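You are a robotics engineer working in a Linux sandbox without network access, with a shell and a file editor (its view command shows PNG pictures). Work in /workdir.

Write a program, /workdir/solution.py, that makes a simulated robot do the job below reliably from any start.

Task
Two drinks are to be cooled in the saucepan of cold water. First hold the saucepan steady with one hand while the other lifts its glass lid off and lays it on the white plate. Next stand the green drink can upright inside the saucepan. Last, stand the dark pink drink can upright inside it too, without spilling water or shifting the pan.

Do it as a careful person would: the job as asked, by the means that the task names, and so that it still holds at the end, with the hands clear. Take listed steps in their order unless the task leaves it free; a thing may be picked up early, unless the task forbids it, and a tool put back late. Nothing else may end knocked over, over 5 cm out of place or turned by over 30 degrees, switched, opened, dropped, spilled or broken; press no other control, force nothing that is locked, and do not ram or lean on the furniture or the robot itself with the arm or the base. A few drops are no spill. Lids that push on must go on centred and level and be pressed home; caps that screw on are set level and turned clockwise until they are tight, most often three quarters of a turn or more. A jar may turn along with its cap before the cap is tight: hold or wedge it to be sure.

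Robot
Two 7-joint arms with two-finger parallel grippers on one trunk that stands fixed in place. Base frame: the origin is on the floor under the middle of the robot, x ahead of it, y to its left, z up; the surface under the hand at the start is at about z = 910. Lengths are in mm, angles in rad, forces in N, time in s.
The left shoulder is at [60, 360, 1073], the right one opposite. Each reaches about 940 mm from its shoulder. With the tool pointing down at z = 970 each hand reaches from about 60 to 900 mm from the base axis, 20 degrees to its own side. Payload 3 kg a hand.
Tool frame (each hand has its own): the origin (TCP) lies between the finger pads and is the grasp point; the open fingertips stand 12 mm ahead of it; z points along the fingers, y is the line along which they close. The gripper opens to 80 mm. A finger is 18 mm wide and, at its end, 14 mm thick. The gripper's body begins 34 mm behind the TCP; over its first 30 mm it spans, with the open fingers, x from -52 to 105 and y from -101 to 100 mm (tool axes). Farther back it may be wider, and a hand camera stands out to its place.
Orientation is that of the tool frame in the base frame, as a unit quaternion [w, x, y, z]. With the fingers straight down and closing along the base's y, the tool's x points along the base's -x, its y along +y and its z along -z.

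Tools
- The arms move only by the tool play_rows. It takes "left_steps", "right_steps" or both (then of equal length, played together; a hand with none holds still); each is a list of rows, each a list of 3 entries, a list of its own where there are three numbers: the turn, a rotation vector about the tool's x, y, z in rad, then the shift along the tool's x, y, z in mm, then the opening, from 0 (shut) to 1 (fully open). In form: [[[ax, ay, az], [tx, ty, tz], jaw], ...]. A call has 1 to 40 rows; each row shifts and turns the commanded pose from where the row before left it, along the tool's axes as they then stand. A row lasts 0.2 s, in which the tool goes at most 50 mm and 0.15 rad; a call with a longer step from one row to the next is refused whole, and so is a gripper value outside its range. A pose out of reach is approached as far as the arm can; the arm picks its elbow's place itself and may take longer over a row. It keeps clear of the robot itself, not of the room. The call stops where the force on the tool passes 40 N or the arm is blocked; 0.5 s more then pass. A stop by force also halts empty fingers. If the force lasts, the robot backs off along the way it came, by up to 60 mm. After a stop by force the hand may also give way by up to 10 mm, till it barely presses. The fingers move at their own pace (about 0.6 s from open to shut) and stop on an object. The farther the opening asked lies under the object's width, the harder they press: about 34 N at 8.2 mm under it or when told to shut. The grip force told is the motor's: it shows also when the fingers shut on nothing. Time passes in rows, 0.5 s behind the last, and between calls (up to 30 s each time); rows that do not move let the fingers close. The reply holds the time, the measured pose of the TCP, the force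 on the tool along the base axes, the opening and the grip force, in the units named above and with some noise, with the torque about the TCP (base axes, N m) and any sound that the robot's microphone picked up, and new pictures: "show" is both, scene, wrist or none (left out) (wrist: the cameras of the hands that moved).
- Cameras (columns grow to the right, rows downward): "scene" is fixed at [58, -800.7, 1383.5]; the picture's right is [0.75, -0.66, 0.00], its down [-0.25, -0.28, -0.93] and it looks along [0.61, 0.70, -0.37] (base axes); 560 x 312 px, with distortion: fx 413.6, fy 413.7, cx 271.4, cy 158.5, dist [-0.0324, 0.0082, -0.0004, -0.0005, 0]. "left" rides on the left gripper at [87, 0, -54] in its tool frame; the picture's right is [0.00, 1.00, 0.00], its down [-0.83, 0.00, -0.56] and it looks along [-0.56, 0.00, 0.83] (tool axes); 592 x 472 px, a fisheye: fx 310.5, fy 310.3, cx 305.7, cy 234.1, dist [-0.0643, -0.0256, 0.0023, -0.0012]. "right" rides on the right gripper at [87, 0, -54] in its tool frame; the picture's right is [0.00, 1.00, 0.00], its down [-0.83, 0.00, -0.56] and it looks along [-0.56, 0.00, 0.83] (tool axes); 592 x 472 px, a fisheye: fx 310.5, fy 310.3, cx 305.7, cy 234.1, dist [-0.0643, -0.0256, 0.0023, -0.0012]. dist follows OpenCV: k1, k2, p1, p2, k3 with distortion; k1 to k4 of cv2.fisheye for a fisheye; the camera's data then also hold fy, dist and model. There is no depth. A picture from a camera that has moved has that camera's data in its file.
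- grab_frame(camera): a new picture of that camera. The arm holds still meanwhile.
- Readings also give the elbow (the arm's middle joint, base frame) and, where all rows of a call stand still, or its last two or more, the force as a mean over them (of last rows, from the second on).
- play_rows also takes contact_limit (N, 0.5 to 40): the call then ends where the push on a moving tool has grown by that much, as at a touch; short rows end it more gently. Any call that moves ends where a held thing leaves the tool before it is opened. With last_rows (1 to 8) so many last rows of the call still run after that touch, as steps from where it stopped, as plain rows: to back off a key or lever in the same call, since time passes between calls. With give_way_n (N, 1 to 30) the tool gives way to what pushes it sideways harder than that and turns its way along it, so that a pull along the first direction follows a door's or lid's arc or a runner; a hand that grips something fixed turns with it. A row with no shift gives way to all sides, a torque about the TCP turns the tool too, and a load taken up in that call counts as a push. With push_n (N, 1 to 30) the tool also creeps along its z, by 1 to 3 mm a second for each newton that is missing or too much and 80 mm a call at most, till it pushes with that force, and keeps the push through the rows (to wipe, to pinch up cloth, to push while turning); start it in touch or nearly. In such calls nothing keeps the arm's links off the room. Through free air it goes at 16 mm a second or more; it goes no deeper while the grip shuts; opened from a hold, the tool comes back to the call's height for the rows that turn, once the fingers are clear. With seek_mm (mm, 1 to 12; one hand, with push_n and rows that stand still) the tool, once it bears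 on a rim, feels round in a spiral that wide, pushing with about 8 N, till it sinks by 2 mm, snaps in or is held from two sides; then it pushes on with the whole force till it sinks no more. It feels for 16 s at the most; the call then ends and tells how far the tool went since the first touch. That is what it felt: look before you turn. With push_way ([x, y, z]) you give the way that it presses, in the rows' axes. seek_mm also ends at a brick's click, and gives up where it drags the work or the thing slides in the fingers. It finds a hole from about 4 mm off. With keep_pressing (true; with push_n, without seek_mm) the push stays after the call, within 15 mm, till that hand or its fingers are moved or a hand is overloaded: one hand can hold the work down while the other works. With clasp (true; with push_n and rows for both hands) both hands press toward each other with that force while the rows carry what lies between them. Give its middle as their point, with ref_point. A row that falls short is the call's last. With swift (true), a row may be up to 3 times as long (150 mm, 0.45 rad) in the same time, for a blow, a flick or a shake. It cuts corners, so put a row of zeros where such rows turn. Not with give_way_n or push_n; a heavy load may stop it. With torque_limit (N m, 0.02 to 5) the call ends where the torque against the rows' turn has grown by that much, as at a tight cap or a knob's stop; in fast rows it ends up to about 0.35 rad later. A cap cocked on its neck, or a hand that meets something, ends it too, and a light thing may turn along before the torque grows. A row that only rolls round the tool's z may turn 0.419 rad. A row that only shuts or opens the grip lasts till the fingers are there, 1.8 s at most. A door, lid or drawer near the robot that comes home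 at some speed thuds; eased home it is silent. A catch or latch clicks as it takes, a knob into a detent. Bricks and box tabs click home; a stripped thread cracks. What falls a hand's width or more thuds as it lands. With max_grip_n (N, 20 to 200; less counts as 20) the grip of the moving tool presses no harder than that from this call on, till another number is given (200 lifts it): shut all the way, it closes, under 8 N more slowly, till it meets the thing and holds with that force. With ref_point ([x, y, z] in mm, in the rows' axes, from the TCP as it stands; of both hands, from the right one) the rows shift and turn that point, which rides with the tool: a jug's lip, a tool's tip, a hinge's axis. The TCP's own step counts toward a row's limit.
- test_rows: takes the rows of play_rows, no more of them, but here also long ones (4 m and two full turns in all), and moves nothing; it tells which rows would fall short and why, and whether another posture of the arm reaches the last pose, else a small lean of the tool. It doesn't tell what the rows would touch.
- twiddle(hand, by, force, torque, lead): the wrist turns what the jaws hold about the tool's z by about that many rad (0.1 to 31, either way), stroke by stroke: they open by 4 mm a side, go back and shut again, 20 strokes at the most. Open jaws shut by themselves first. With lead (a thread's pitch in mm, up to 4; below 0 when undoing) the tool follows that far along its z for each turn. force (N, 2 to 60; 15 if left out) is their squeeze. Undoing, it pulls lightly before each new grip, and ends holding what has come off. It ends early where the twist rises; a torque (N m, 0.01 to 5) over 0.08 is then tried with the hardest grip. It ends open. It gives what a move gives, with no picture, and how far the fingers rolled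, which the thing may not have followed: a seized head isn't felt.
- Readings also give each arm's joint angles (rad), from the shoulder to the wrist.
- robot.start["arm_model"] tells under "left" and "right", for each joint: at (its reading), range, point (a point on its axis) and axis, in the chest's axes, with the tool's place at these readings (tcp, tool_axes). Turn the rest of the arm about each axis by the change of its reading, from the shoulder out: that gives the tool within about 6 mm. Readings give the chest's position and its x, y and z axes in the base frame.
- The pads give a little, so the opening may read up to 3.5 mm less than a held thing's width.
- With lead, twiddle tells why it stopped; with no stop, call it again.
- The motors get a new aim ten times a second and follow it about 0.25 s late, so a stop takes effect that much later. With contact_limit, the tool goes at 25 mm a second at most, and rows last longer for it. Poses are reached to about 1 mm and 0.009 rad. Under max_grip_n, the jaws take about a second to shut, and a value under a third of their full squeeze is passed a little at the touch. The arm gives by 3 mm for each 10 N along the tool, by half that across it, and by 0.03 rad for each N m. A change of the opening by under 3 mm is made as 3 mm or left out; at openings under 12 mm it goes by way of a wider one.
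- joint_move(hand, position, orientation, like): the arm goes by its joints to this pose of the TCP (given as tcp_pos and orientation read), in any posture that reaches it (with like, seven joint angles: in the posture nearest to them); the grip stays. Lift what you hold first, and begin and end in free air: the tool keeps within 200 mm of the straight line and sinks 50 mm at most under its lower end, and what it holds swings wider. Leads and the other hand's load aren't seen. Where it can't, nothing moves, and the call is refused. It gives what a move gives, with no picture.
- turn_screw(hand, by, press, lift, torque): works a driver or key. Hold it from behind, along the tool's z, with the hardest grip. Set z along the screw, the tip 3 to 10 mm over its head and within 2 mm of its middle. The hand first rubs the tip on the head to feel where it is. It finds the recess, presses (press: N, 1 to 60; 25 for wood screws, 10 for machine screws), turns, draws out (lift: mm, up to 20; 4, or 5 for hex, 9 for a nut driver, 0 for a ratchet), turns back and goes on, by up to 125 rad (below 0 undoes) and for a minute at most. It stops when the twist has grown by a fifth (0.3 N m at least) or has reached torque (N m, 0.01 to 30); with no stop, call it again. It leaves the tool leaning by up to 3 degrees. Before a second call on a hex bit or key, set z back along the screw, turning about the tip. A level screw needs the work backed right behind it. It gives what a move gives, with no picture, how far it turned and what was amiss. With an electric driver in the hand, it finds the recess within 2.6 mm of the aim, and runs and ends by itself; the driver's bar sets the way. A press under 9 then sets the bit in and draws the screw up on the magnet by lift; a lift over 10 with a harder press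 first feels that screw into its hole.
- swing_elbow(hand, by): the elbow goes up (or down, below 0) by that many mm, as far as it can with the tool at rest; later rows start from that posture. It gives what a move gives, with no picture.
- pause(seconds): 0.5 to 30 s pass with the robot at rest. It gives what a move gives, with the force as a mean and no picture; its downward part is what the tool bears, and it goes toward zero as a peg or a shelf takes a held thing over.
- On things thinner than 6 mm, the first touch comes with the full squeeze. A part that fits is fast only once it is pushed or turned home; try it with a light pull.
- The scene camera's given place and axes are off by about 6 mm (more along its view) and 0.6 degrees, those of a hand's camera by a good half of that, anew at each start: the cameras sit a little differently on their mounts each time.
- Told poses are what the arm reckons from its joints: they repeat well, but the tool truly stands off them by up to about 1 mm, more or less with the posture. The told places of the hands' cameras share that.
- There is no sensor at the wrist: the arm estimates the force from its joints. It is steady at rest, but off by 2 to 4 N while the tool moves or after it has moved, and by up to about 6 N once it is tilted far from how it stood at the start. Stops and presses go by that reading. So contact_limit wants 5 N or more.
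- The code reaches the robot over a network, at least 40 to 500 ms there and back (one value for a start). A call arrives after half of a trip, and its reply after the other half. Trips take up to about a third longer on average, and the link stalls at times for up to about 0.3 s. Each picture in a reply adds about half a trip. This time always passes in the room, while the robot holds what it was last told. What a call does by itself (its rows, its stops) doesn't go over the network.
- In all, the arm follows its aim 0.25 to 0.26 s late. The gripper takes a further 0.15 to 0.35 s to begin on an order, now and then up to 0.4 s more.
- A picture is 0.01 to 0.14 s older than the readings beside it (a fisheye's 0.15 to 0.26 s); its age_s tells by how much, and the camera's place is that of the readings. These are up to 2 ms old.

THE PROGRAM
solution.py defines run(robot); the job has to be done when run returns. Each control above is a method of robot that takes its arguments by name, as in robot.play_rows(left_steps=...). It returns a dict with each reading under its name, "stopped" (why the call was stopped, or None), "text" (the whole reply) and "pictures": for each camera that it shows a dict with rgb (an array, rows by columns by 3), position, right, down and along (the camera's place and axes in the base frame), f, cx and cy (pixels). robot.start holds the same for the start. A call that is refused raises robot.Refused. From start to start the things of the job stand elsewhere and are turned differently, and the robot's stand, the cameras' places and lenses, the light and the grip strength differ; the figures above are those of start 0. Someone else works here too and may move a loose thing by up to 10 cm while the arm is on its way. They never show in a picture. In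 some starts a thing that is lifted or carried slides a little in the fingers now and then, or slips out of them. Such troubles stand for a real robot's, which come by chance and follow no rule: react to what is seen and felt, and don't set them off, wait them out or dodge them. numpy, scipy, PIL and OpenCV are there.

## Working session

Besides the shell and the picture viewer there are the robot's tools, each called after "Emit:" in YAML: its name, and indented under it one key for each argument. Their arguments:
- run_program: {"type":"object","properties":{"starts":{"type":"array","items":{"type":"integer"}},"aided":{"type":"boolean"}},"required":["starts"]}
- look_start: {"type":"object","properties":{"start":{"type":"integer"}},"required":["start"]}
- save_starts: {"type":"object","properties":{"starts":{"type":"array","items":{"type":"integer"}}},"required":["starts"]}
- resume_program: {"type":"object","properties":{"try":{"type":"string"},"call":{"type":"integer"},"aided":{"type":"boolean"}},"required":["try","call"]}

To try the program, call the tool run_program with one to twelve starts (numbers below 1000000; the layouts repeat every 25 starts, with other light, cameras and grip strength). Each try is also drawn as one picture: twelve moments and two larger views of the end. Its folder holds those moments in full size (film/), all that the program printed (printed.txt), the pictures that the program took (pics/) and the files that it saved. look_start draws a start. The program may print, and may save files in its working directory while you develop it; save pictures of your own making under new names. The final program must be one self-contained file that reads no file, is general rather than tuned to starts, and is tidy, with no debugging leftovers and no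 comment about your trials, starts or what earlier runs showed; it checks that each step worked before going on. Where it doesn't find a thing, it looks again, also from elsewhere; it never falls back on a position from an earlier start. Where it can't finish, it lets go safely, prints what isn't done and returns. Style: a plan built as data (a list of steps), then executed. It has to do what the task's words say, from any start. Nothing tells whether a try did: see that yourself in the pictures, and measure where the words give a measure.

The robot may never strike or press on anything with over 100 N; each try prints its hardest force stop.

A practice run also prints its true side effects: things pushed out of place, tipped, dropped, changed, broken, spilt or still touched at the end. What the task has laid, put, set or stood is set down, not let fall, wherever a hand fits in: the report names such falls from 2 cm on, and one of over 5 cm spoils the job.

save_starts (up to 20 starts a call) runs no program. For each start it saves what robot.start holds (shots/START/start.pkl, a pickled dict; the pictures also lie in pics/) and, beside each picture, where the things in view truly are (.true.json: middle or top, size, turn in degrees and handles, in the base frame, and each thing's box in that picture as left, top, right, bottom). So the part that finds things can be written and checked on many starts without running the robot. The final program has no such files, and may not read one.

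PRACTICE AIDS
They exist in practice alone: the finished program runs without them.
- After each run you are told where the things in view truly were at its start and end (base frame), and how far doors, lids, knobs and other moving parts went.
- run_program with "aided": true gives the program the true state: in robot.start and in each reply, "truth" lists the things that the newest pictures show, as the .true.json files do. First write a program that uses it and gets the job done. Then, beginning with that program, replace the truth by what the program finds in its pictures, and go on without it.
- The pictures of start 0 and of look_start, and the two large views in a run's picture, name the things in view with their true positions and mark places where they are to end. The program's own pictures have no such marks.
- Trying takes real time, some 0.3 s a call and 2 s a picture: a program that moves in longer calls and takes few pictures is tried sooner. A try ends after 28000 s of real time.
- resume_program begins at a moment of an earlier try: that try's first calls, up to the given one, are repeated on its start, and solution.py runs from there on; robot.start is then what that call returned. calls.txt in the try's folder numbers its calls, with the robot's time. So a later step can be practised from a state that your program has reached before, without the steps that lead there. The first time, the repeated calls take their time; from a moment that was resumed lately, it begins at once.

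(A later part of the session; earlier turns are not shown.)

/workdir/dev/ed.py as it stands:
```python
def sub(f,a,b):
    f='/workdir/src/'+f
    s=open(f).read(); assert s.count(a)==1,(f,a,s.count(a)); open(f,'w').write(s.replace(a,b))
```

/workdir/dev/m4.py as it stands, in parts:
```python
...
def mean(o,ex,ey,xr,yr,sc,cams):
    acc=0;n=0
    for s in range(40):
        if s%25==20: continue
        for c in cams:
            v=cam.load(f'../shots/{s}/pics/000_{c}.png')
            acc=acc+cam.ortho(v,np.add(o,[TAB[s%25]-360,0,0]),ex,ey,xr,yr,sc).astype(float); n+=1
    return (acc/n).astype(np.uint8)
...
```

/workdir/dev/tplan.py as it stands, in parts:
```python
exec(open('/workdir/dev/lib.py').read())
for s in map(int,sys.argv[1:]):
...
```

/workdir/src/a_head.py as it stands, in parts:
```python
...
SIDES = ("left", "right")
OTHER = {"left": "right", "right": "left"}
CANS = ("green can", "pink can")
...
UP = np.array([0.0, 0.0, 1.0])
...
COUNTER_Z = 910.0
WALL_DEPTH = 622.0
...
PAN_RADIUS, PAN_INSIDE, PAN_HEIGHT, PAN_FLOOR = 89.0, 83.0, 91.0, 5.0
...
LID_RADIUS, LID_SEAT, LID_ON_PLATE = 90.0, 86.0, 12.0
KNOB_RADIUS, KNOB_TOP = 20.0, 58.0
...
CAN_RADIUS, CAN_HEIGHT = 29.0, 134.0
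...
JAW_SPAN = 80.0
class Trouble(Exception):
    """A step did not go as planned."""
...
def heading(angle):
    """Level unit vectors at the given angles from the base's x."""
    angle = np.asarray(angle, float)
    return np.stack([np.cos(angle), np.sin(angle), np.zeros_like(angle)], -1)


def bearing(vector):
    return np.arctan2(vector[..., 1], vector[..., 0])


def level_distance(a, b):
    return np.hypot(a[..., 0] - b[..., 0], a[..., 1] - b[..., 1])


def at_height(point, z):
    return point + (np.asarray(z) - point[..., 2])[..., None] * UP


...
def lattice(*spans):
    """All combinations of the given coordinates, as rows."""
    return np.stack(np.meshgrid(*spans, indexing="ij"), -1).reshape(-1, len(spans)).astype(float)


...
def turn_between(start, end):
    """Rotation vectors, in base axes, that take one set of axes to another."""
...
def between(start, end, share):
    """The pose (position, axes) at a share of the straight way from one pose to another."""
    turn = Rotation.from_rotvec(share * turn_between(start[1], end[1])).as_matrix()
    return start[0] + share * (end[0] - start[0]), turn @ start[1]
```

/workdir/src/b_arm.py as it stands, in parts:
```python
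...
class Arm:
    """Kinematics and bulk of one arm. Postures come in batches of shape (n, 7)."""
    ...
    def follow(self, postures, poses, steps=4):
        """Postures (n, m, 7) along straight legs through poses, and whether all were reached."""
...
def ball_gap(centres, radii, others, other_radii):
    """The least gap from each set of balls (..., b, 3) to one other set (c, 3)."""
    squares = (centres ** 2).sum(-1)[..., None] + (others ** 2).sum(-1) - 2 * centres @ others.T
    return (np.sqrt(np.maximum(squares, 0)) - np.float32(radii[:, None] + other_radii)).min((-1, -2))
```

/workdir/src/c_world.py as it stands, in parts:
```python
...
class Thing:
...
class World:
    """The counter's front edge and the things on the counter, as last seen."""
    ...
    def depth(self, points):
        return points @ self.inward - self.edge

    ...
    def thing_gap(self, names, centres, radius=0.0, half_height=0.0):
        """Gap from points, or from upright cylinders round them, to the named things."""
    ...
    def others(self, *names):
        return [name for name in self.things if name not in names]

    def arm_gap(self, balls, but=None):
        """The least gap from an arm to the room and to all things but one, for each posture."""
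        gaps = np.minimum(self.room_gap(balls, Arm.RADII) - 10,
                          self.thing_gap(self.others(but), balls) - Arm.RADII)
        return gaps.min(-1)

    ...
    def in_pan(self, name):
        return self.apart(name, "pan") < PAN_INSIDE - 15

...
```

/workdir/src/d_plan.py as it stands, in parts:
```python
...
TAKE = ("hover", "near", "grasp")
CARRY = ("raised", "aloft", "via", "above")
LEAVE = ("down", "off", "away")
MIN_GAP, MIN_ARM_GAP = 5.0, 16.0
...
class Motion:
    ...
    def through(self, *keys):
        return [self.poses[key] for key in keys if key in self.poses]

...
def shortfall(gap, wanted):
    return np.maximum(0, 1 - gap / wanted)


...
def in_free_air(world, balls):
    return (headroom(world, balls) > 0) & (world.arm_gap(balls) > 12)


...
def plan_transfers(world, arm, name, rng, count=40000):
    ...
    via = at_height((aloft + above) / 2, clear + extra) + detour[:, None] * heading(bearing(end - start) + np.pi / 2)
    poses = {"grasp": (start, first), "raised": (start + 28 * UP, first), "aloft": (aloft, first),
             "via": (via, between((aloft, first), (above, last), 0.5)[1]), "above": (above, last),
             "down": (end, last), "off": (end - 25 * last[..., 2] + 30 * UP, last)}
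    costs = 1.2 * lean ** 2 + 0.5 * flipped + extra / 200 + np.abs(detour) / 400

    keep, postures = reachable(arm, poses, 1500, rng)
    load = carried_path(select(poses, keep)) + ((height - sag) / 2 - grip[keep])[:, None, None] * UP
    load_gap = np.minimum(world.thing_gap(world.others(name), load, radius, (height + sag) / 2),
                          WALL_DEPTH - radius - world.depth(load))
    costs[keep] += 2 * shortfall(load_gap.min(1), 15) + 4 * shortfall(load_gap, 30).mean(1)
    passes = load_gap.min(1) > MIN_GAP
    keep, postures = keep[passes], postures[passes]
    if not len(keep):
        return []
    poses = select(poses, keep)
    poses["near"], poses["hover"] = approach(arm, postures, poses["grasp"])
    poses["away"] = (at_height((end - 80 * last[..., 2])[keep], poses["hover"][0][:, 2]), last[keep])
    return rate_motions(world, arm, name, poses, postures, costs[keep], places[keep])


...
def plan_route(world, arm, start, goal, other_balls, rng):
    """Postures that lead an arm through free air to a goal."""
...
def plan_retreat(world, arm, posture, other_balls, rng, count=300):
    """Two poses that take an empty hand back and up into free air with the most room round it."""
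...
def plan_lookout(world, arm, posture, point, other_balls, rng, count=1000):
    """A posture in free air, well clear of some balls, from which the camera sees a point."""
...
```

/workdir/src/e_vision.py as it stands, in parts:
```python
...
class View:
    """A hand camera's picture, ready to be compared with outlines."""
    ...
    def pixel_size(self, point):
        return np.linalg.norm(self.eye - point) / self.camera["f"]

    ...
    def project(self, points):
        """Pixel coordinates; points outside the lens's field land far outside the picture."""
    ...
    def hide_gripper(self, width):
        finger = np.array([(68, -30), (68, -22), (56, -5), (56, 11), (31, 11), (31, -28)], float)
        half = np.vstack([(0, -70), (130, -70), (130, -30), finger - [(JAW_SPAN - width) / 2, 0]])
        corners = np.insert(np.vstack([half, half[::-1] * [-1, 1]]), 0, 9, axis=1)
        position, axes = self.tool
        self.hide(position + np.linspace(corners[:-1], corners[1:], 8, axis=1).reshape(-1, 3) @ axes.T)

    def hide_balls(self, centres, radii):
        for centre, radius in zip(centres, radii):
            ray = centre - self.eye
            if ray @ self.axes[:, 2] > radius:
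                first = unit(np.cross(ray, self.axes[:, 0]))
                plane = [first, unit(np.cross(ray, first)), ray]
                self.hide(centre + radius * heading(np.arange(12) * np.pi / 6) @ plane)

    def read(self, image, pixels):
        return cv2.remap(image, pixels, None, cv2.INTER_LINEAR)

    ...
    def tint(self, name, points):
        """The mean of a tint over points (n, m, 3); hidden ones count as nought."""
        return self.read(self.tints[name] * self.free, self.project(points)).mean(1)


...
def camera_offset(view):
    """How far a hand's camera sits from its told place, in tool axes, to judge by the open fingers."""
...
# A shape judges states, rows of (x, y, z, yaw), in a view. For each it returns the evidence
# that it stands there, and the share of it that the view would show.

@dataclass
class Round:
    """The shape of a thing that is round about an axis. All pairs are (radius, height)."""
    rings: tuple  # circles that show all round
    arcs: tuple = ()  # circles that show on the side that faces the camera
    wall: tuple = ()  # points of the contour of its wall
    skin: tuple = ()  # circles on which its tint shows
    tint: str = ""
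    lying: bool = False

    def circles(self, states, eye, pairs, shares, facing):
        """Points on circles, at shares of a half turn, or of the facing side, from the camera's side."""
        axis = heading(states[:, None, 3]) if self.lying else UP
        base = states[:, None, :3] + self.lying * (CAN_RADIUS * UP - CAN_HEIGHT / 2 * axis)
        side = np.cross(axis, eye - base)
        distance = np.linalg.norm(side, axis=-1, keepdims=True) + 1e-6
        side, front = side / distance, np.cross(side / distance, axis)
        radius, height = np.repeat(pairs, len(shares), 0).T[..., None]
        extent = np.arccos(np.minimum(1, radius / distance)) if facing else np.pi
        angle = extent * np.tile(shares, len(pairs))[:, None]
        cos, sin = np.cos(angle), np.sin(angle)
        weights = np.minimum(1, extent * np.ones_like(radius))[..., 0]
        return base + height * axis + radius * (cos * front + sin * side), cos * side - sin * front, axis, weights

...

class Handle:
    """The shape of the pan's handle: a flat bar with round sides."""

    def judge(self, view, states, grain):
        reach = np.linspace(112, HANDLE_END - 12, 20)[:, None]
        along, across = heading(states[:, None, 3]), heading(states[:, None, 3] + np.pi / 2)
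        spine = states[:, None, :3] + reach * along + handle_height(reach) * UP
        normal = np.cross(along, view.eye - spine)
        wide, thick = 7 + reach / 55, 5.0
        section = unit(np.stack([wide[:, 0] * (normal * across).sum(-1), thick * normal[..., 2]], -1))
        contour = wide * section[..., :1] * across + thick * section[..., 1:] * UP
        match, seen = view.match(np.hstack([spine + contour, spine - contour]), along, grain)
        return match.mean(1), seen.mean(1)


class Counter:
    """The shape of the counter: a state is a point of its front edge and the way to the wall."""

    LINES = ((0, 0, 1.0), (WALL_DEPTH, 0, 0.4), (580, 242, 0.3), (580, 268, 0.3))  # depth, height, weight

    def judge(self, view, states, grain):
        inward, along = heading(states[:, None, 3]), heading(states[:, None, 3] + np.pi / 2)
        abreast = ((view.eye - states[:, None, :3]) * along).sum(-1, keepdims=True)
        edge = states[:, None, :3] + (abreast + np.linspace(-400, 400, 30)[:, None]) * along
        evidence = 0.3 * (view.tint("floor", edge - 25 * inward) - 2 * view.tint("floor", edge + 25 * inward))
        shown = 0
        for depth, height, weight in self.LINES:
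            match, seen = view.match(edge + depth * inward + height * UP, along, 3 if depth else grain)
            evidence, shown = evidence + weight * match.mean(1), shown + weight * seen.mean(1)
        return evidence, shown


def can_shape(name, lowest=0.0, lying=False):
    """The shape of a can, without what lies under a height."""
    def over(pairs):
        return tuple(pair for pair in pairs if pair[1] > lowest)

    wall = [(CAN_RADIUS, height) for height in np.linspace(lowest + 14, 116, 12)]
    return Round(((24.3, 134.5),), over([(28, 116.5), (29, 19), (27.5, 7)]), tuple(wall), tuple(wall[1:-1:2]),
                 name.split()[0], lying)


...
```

```bash
cd /workdir && python3 - <<'E'
import sys; sys.path.insert(0,'/workdir/dev')
from ed import sub
sub('d_plan.py','''    load_gap = np.minimum(world.thing_gap(world.others(name), load, radius, (height + sag) / 2),
                          WALL_DEPTH - radius - world.depth(load))
    costs[keep] += 2 * shortfall(load_gap.min(1), 15) + 4 * shortfall(load_gap, 30).mean(1)
    passes = load_gap.min(1) > MIN_GAP
''','''    load_gap, wide_gap = (world.thing_gap(world.others(name), load, radius + berth, (height + sag) / 2)
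                          for berth in (0, 15))
    costs[keep] += 8 * shortfall(wide_gap, 14).mean(1)
    passes = np.minimum(load_gap, WALL_DEPTH - radius - world.depth(load)).min(1) > MIN_GAP
''')
f='e_vision.py'
sub(f,'''    rings: tuple  # circles that show all round
''','''    sure: float  # the score from which it counts as found
    rings: tuple  # circles that show all round
''')
sub(f,'''    tint: str = ""
    lying: bool = False
''','''    tint: str = ""
''')
s=open('/workdir/src/'+f).read()
a,b=s.index('    def circles'),s.index('class Handle')
s=s[:a]+'''    @staticmethod
    def circles(states, eye, pairs, shares, facing):
        """Points, tangents and weights at shares of half of each circle, or of its facing side."""
        feet = states[:, None, :3]
        radius, height = np.repeat(pairs, len(shares), 0).T
        extent = np.arccos(radius / np.maximum(radius, level_distance(feet, eye))) if facing else np.pi
        outward = heading(bearing(eye - feet) + extent * np.tile(shares, len(pairs)))
        return feet + radius[:, None] * outward + height[:, None] * UP, np.cross(UP, outward), np.minimum(1, extent)

    def judge(self, view, states, grain):
        evidence, shown, count = 0, 0, 0
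        for pairs, shares in ((self.rings, np.linspace(-1, 1, 21)[1:]), (self.arcs, np.linspace(-0.8, 0.8, 7)),
                              (self.wall, (-1, 1))):
            if pairs:
                points, tangents, weights = self.circles(states, view.eye, pairs, shares, pairs is not self.rings)
                match, seen = view.match(points, UP if pairs is self.wall else tangents, grain)
                evidence, shown = evidence + (weights * match).sum(1), shown + (weights * seen).sum(1)
                count += seen.shape[1]
        evidence, shown = evidence / count, shown / count
        if self.skin:
            points = self.circles(states, view.eye, self.skin, np.linspace(-0.85, 0.85, 7), bool(self.wall))[0]
            evidence += 0.15 * shown * np.tanh(5 * view.tint(self.tint, points))
        if self.skin and self.wall:
            halo = self.circles(states, view.eye, np.add(self.skin, (4, 0)), (-1, 1), True)[0]
            evidence -= 0.25 * np.maximum(0, view.tint(self.tint, halo))
        return evidence, shown


'''+s[b:]
a=s.index('def can_shape')
s=s[:a]+'''def can_shape(name, lowest):
    """The shape of a can, without what lies under a height."""
    arcs = tuple(arc for arc in ((28, 116.5), (29, 19), (27.5, 7)) if arc[1] > lowest)
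    wall = tuple((CAN_RADIUS, height) for height in np.linspace(lowest + 14, 116, 12))
    return Round(0.30, ((24.3, 134.5),), arcs, wall, wall[1:-1:2], name.split()[0])


SHAPES = {
    "plate": Round(0.34, ((99.5, 20.5),), skin=((85, 17), (50, 8)), tint="white"),
    "lid": Round(0.27, ((82, 14), (90, 10.5), (20.3, 56.5)), ((19, 48), (12, 32)), skin=((12, 57),), tint="black"),
    "pan": Round(0.18, ((88.5, 91.5), (83.5, 88)), ((85, 5),), tuple((87, height) for height in range(15, 85, 15))),
    **{name: can_shape(name, 0) for name in CANS}}
SHAPES_IN_PAN = {**SHAPES, **{name: can_shape(name, 70) for name in CANS}}


def overall(evidence, shown):
    """A score from several views: little that is shown makes for little certainty."""
    return np.sum(evidence, 0) / (np.sum(shown, 0) + 0.3)


def refine(view, shape, state):
    """The state nearby that fits one view best, its evidence, the share shown, and the trust in it."""
    pixel = view.pixel_size(state[:3] + 60 * UP)
    steps = max(pixel, 0.8) / STATE_SCALE
    for scale, count in ((1.2, 5), (0.35, 2)):
        spans = [range(-count * free, count * free + 1) for free in shape.FREE]
        states = state + scale * steps * lattice(*spans)
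        evidence, shown = shape.judge(view, states, 0.55 / pixel)
        best = overall([evidence], [shown]).argmax()
        state = states[best]
    return state, evidence[best], shown[best], (max(evidence[best], 1e-3) / pixel) ** 3


def fit(views, shape, states):
    """The best of some states, refined, and its score."""
    grains = [max(2.5, 2.2 / view.pixel_size(states[:, :3].mean(0) + 60 * UP)) for view in views]
    scores = np.concatenate([overall(*zip(*[shape.judge(view, part, grain) for view, grain in zip(views, grains)]))
                             for part in np.array_split(states, 1 + len(states) // 2000)])
    fits = []
    for _ in range(min(5, len(states))):
        peak = states[scores.argmax()]
        scores[np.linalg.norm((states - peak) * STATE_SCALE, axis=1) < 12] = -1
        refined, evidence, shown, trust = zip(*[refine(view, shape, peak) for view in views])
        fits.append((np.average(refined, 0, trust), overall(evidence, shown)))
    return max(fits, key=lambda found: found[1])


def states_round(point, reach, step=5):
    """States on a level grid within some reach of a point."""
    span = np.arange(-reach, reach + 1, step)
    offsets = lattice(span, span, [0], [0])
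    return np.append(point, 0) + offsets[np.linalg.norm(offsets, axis=1) <= reach]


def refit(views, shape, state, elsewhere):
    """Where views show a thing now: still in its state, or clearly elsewhere; None if neither."""
    stayed, staying = fit(views, shape, state[None])
    moved, moving = fit(views, shape, elsewhere)
    if moving > max(staying + 0.06, shape.sure):
        return moved
    if staying > shape.sure:
        return stayed
    return state if staying > 0.8 * shape.sure else None


def track(world, views, name):
    """Follow a thing that stands near where it was last seen; returns whether the views show it."""
    thing = world.things[name]
    shape = (SHAPES_IN_PAN if world.in_pan(name) else SHAPES)[name]
    state = refit(views, shape, np.append(thing.foot, 0), states_round(thing.foot, 120))
    if state is not None:
        thing.foot = state[:3]
    return state is not None


def track_handle(world, views):
    """Follow the way that the pan's handle points; returns whether the views show it."""
    pan = world.things["pan"]
    all_round = lattice(*pan.foot[:, None], np.arange(-np.pi, np.pi, 0.015))
    state = refit(views, Handle(), np.append(pan.foot, pan.yaw), all_round)
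    if state is not None:
        pan.yaw = state[3]
    return state is not None


def seek(world, views, name):
    """Search for a thing wherever it might stand; returns whether it was found."""
    everywhere = states_round(np.array([600, 0, COUNTER_Z]), 880, 7)
    everywhere = everywhere[np.abs(everywhere[:, 0] - 630) < 470]
    options = [(SHAPES[name], everywhere)]
    if name == "lid" and "pan" not in world.things:
        options = [(SHAPES[name], everywhere + [0, 0, LID_SEAT, 0])]
    elif name == "lid":
        options += [(SHAPES[name], states_round(world.things[base].foot + height * UP, 45))
                    for base, height in (("pan", LID_SEAT), ("plate", LID_ON_PLATE))]
    elif name in CANS and name in world.things:
        options += [(SHAPES_IN_PAN[name], states_round(world.things["pan"].foot + PAN_FLOOR * UP, 55))]
    state, score = max((fit(views, *option) for option in options), key=lambda found: found[1])
    if score > SHAPES[name].sure:
        world.things.setdefault(name, Thing(state[:3])).foot = state[:3]
    return score > SHAPES[name].sure


def find_counter(world, views):
    """Find the front edge of the counter that the things stand on; returns whether it was found."""
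    edges, yaws = lattice(np.arange(0, 800, 6), np.arange(-1.6, 1.6, 0.015)).T
    depths = heading(yaws) @ np.transpose([thing.foot for thing in world.things.values()]) - edges[:, None]
    states = np.column_stack([edges[:, None] * heading(yaws) + COUNTER_Z * UP, yaws])
    state, score = fit(views, Counter(), states[(depths.min(1) > 25) & (depths.max(1) < WALL_DEPTH - 15)])
    if score > Counter.sure:
        world.inward, world.edge = heading(state[3]), state[:3] @ heading(state[3])
    return score > Counter.sure


def unrolled(view, name, foot):
    """The level streaks on a can's label or the lid's knob: two rows to a mm, from the foot up."""
    radius, top = (KNOB_RADIUS - 3, KNOB_TOP) if name == "lid" else (CAN_RADIUS, CAN_HEIGHT)
    outward = heading(bearing(view.eye - foot) + np.linspace(-0.9, 0.9, 48))
    points = foot + np.arange(-10, top + 5, 0.5)[:, None, None] * UP + radius * outward
    patch = view.read(np.log(np.float32(view.camera["rgb"]) + 10), view.project(points))
    return np.tanh(30 * np.gradient(cv2.GaussianBlur(patch, (0, 0), sigmaX=2, sigmaY=1.5), axis=0))


def slide_between(before, after):
    """How far a held thing has slid down between two unrolled pictures; None if they don't match."""
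    first = int(0.48 * len(before))
    likeness = cv2.matchTemplate(after, before[first:-14], cv2.TM_CCOEFF_NORMED)[:, 0]
    return (first - likeness.argmax()) / 2 if likeness.max() > 0.42 else None


'''
open('/workdir/src/'+f,'w').write(s)
sub(f,'''would show.

@dataclass''','''would show. FREE marks
# the parts of a state that a fit may change.

STATE_SCALE = np.array([1, 1, 1, 180])  # mm for each unit of a state


@dataclass''')
sub(f,'''    sure: float  #''','''    FREE = (1, 1, 0, 0)
    sure: float  #''')
sub(f,'''round sides."""

''','''round sides."""
    FREE = (0, 0, 0, 1)
    sure = 0.19

''')
sub(f,'''the way to the wall."""

    LINES = ((0, 0, 1.0), (WALL_DEPTH, 0, 0.4), (580, 242, 0.3), (580, 268, 0.3))  # depth, height, weight
''','''the way to the wall."""
    FREE = (1, 1, 0, 1)
    LINES = ((0, 0, 1.0), (WALL_DEPTH, 0, 0.4), (580, 242, 0.3), (580, 268, 0.3))  # depth, height, weight
    sure = 0.24
''')
E
cat > src/f_hands.py <<'E'
# ---------------------------------------------------------------- moving the hands

class Hands:
    """Turns poses into the robot's calls and keeps its newest readings."""

    ROW_TIME = 0.2

    def __init__(self, robot):
        self.robot = robot
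        self.readings = robot.start
        self.opening = {side: JAW_SPAN for side in SIDES}

    def pose(self, side):
        w, x, y, z = self.readings[f"{side}_orientation"]
        return np.array(self.readings[f"{side}_tcp_pos"], float), Rotation.from_quat([x, y, z, w]).as_matrix()

    def posture(self, side):
        return np.array(self.readings[f"{side}_joint angles"], float)

    def width(self, side):
        return self.readings[f"{side}_width"]

    def row(self, side, turn=(0, 0, 0), shift=(0, 0, 0)):
        return [list(map(float, turn)), list(map(float, shift)), self.opening[side] / JAW_SPAN]

    def pictures(self):
        """New pictures from both hands at rest."""
        self.readings = self.robot.play_rows(left_steps=[self.row("left")], right_steps=[self.row("right")],
                                             show="wrist")
        return self.readings["pictures"]

    def play(self, side, rows, **options):
        """Play rows, 40 to a call; returns why the robot stopped, or None."""
        for first in range(0, len(rows), 40):
            self.readings = self.robot.play_rows(**{f"{side}_steps": rows[first:first + 40]}, **options)
            if self.readings["stopped"]:
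                return self.readings["stopped"].split(";")[0]
        return None

    def move(self, side, poses, speed, **options):
        """Go in straight, eased legs through poses; returns why the robot stopped, or None."""
        rows, start = [], self.pose(side)
        for end in poses:
            turn = np.linalg.norm(turn_between(start[1], end[1]))
            count = 1 + int(max(np.linalg.norm(end[0] - start[0]) / (speed * self.ROW_TIME), turn / 0.09))
            shares = np.arange(1, count + 1) / count
            last = start
            for share in shares - 0.08 * np.sin(2 * np.pi * shares):
                now = between(start, end, share)
                rows.append(self.row(side, turn_between(last[1], now[1]) @ last[1], (now[0] - last[0]) @ last[1]))
                last = now
            start = end
        return self.play(side, rows, **options)

    def go(self, side, poses, speed=140.0, **options):
        """Move through poses and make sure that the last one was reached."""
        stopped = self.move(side, poses, speed, **options)
        if stopped or np.linalg.norm(self.pose(side)[0] - poses[-1][0]) > 6:
            raise Trouble(f"the {side} hand was held up: {stopped or 'it fell short'}")

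    def grip(self, side, opening, **options):
        """Open or shut the fingers and return how far apart they end."""
        self.opening[side] = float(min(opening, JAW_SPAN))
        self.play(side, [self.row(side)] * 3, **options)
        return self.width(side)

    def swing(self, side, pose, posture):
        """Go to a pose by the joints; returns False if the robot refuses that."""
        x, y, z, w = Rotation.from_matrix(pose[1]).as_quat().tolist()
        try:
            self.readings = self.robot.joint_move(hand=side, position=pose[0].tolist(),
                                                  orientation=[w, x, y, z], like=posture.tolist())
        except self.robot.Refused:
            return False
        if self.readings["stopped"]:
            raise Trouble(f"the {side} arm was stopped: {self.readings['stopped']}")
        return True

    def lower(self, side, pose):
        """Lower a load by feel till it stands, as it should at about the given pose."""
        position, axes = pose
        self.move(side, [(position + 14 * UP, axes)], 25, contact_limit=7)
        for _ in range(4):
            before = self.pose(side)[0][2] - position[2]
            stopped = self.move(side, [(position - 12 * UP, axes)], 7, contact_limit=6)
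            height = self.pose(side)[0][2] - position[2]
            if height < 6 or before - height < 2:
                break
        if not stopped or height > 35:
            raise Trouble("the load did not come to stand where it should")


E
cat > src/g_job.py <<'E'
# ---------------------------------------------------------------- the job

WIDTHS = {"pan": (14, 29), "lid": (36, 43), **{name: (55, 61) for name in CANS}}  # of a good grip


class Job:
    """What the robot can do and check, and what it knows."""

    def __init__(self, robot):
        self.hands = Hands(robot)
        self.arms = {side: Arm(side, robot.start) for side in SIDES}
        self.world = World()
        self.rng = np.random.default_rng(0)
        self.offsets = {side: camera_offset(View(robot.start["pictures"][side], self.hands.pose(side)))
                        for side in SIDES}

    # Looking

    def views(self):
        views = {}
        for side, picture in self.hands.pictures().items():
            view = views[side] = View(picture, self.hands.pose(side))
            view.eye += view.tool[1] @ self.offsets[side]
            view.hide_gripper(self.hands.width(side))
            view.hide_balls(self.balls(OTHER[side]), Arm.RADII)
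        return views

    def look(self, views=None, held=None):
        """Update the places of all things that are not held; returns the names of those in sight."""
        world, views = self.world, list((views or self.views()).values())
        covered = world.in_pan("lid") and held != "lid"
        sighted = {name for name in world.others(held, "pan" if covered else None) if track(world, views, name)}
        if covered and "lid" in sighted:
            world.things["pan"].foot = at_height(world.things["lid"].foot, COUNTER_Z)
            sighted.add("pan")
        if track_handle(world, views):
            sighted.add("handle")
        return sighted

    def find(self, *names):
        """Make sure where some things are, if need be by looking from other places."""
        sighted = self.look()
        for name in names:
            last = self.world.things[name].foot
            sides = sorted(SIDES, key=lambda side: level_distance(self.arms[side].shoulder, last))
            for side, spread in zip(sides * 2, (0, 0, 120, 120)):
                if name not in sighted:
                    self.watch(side, last + spread * heading(self.rng.uniform(-np.pi, np.pi)))
                    views = self.views()
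                    sighted |= self.look(views)
                    if name not in sighted and seek(self.world, list(views.values()), name):
                        sighted.add(name)
            if name not in sighted:
                raise Trouble(f"the {name} is not to be found")

    # Moving

    def balls(self, side):
        return self.arms[side].balls(self.hands.posture(side))

    def foresee(self, side, poses, name=None):
        """Make sure that an arm can pass through poses, touching nothing but the named thing."""
        arm = self.arms[side]
        legs = [(position[None], axes[None]) for position, axes in [self.hands.pose(side), *poses]]
        track, reached = arm.follow(self.hands.posture(side)[None], legs, 6)
        balls = arm.balls(track[0])
        gaps = np.minimum(self.world.arm_gap(balls, but=name),
                          ball_gap(balls, Arm.RADII, self.balls(OTHER[side]), Arm.RADII) - MIN_ARM_GAP / 2)
        if not reached[0] or gaps.min() < min(0, gaps[0] - 1):
            raise Trouble(f"the way planned for the {side} arm is not free")

    def travel(self, side, goal):
        """Bring an arm through free air to a posture, in pieces that leave no doubt of the way."""
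        arm, hands = self.arms[side], self.hands
        route = plan_route(self.world, arm, hands.posture(side), goal, self.balls(OTHER[side]), self.rng)
        for start, end in zip(route, route[1:]):
            for posture in np.linspace(start, end, 2 + int(np.abs(end - start)[:6].max() / 0.9))[1:]:
                if not hands.swing(side, arm.pose(posture), posture):
                    poses = [arm.pose(step) for step in np.linspace(hands.posture(side), posture, 5)[1:]]
                    self.foresee(side, poses)
                    hands.go(side, poses)

    def watch(self, side, point, track=()):
        """Put a hand where its camera sees a point, clear of the other arm and its coming track."""
        other = np.vstack([self.arms[OTHER[side]].balls(posture)
                           for posture in [self.hands.posture(OTHER[side]), *track]])
        self.travel(side, plan_lookout(self.world, self.arms[side], self.hands.posture(side), point, other, self.rng))

    def let_go(self):
        """Open both hands and bring them up into free air."""
        for side in sorted(SIDES, key=lambda side: -self.hands.pose(side)[0][2]):
            self.hands.grip(side, JAW_SPAN)
            if not in_free_air(self.world, self.balls(side)):
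                way = plan_retreat(self.world, self.arms[side], self.hands.posture(side),
                                   self.balls(OTHER[side]), self.rng)
                self.hands.move(side, way, 70)

    # Handling

    def aim(self, motion, name, reach=0.0):
        """Look again and shift a motion's grasp onto its thing; returns by how much."""
        sighted, thing = self.look(), self.world.things[name]
        if ("handle" if name == "pan" else name) not in sighted:
            raise Trouble(f"the {name} is not where it was")
        shift = thing.foot + motion.reach * heading(thing.yaw) - motion.source
        motion.shift(TAKE + ("raised", "aloft"), shift)
        motion.source = motion.source + shift
        return np.linalg.norm(shift)

    def take(self, motion, name):
        """Go to a thing, looking at it again at each stage, and grip it."""
        side = motion.side
        self.travel(side, motion.entry)
        for stage, leeway in ((1, 40), (2, 15), (3, 6)):
            if self.aim(motion, name) > leeway:
                raise Trouble(f"the {name} has moved")
            if stage < 3:
                self.foresee(side, motion.through(*TAKE[stage:], *CARRY, *LEAVE), name)
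                self.hands.go(side, motion.through(TAKE[stage]), 140 if stage == 1 else 50)
        least, most = WIDTHS[name]
        if not least < self.hands.grip(side, 0, max_grip_n=20 if name == "pan" else 45) < most:
            raise Trouble(f"the grip on the {name} failed")

E
echo
```

```text
(no output)
```

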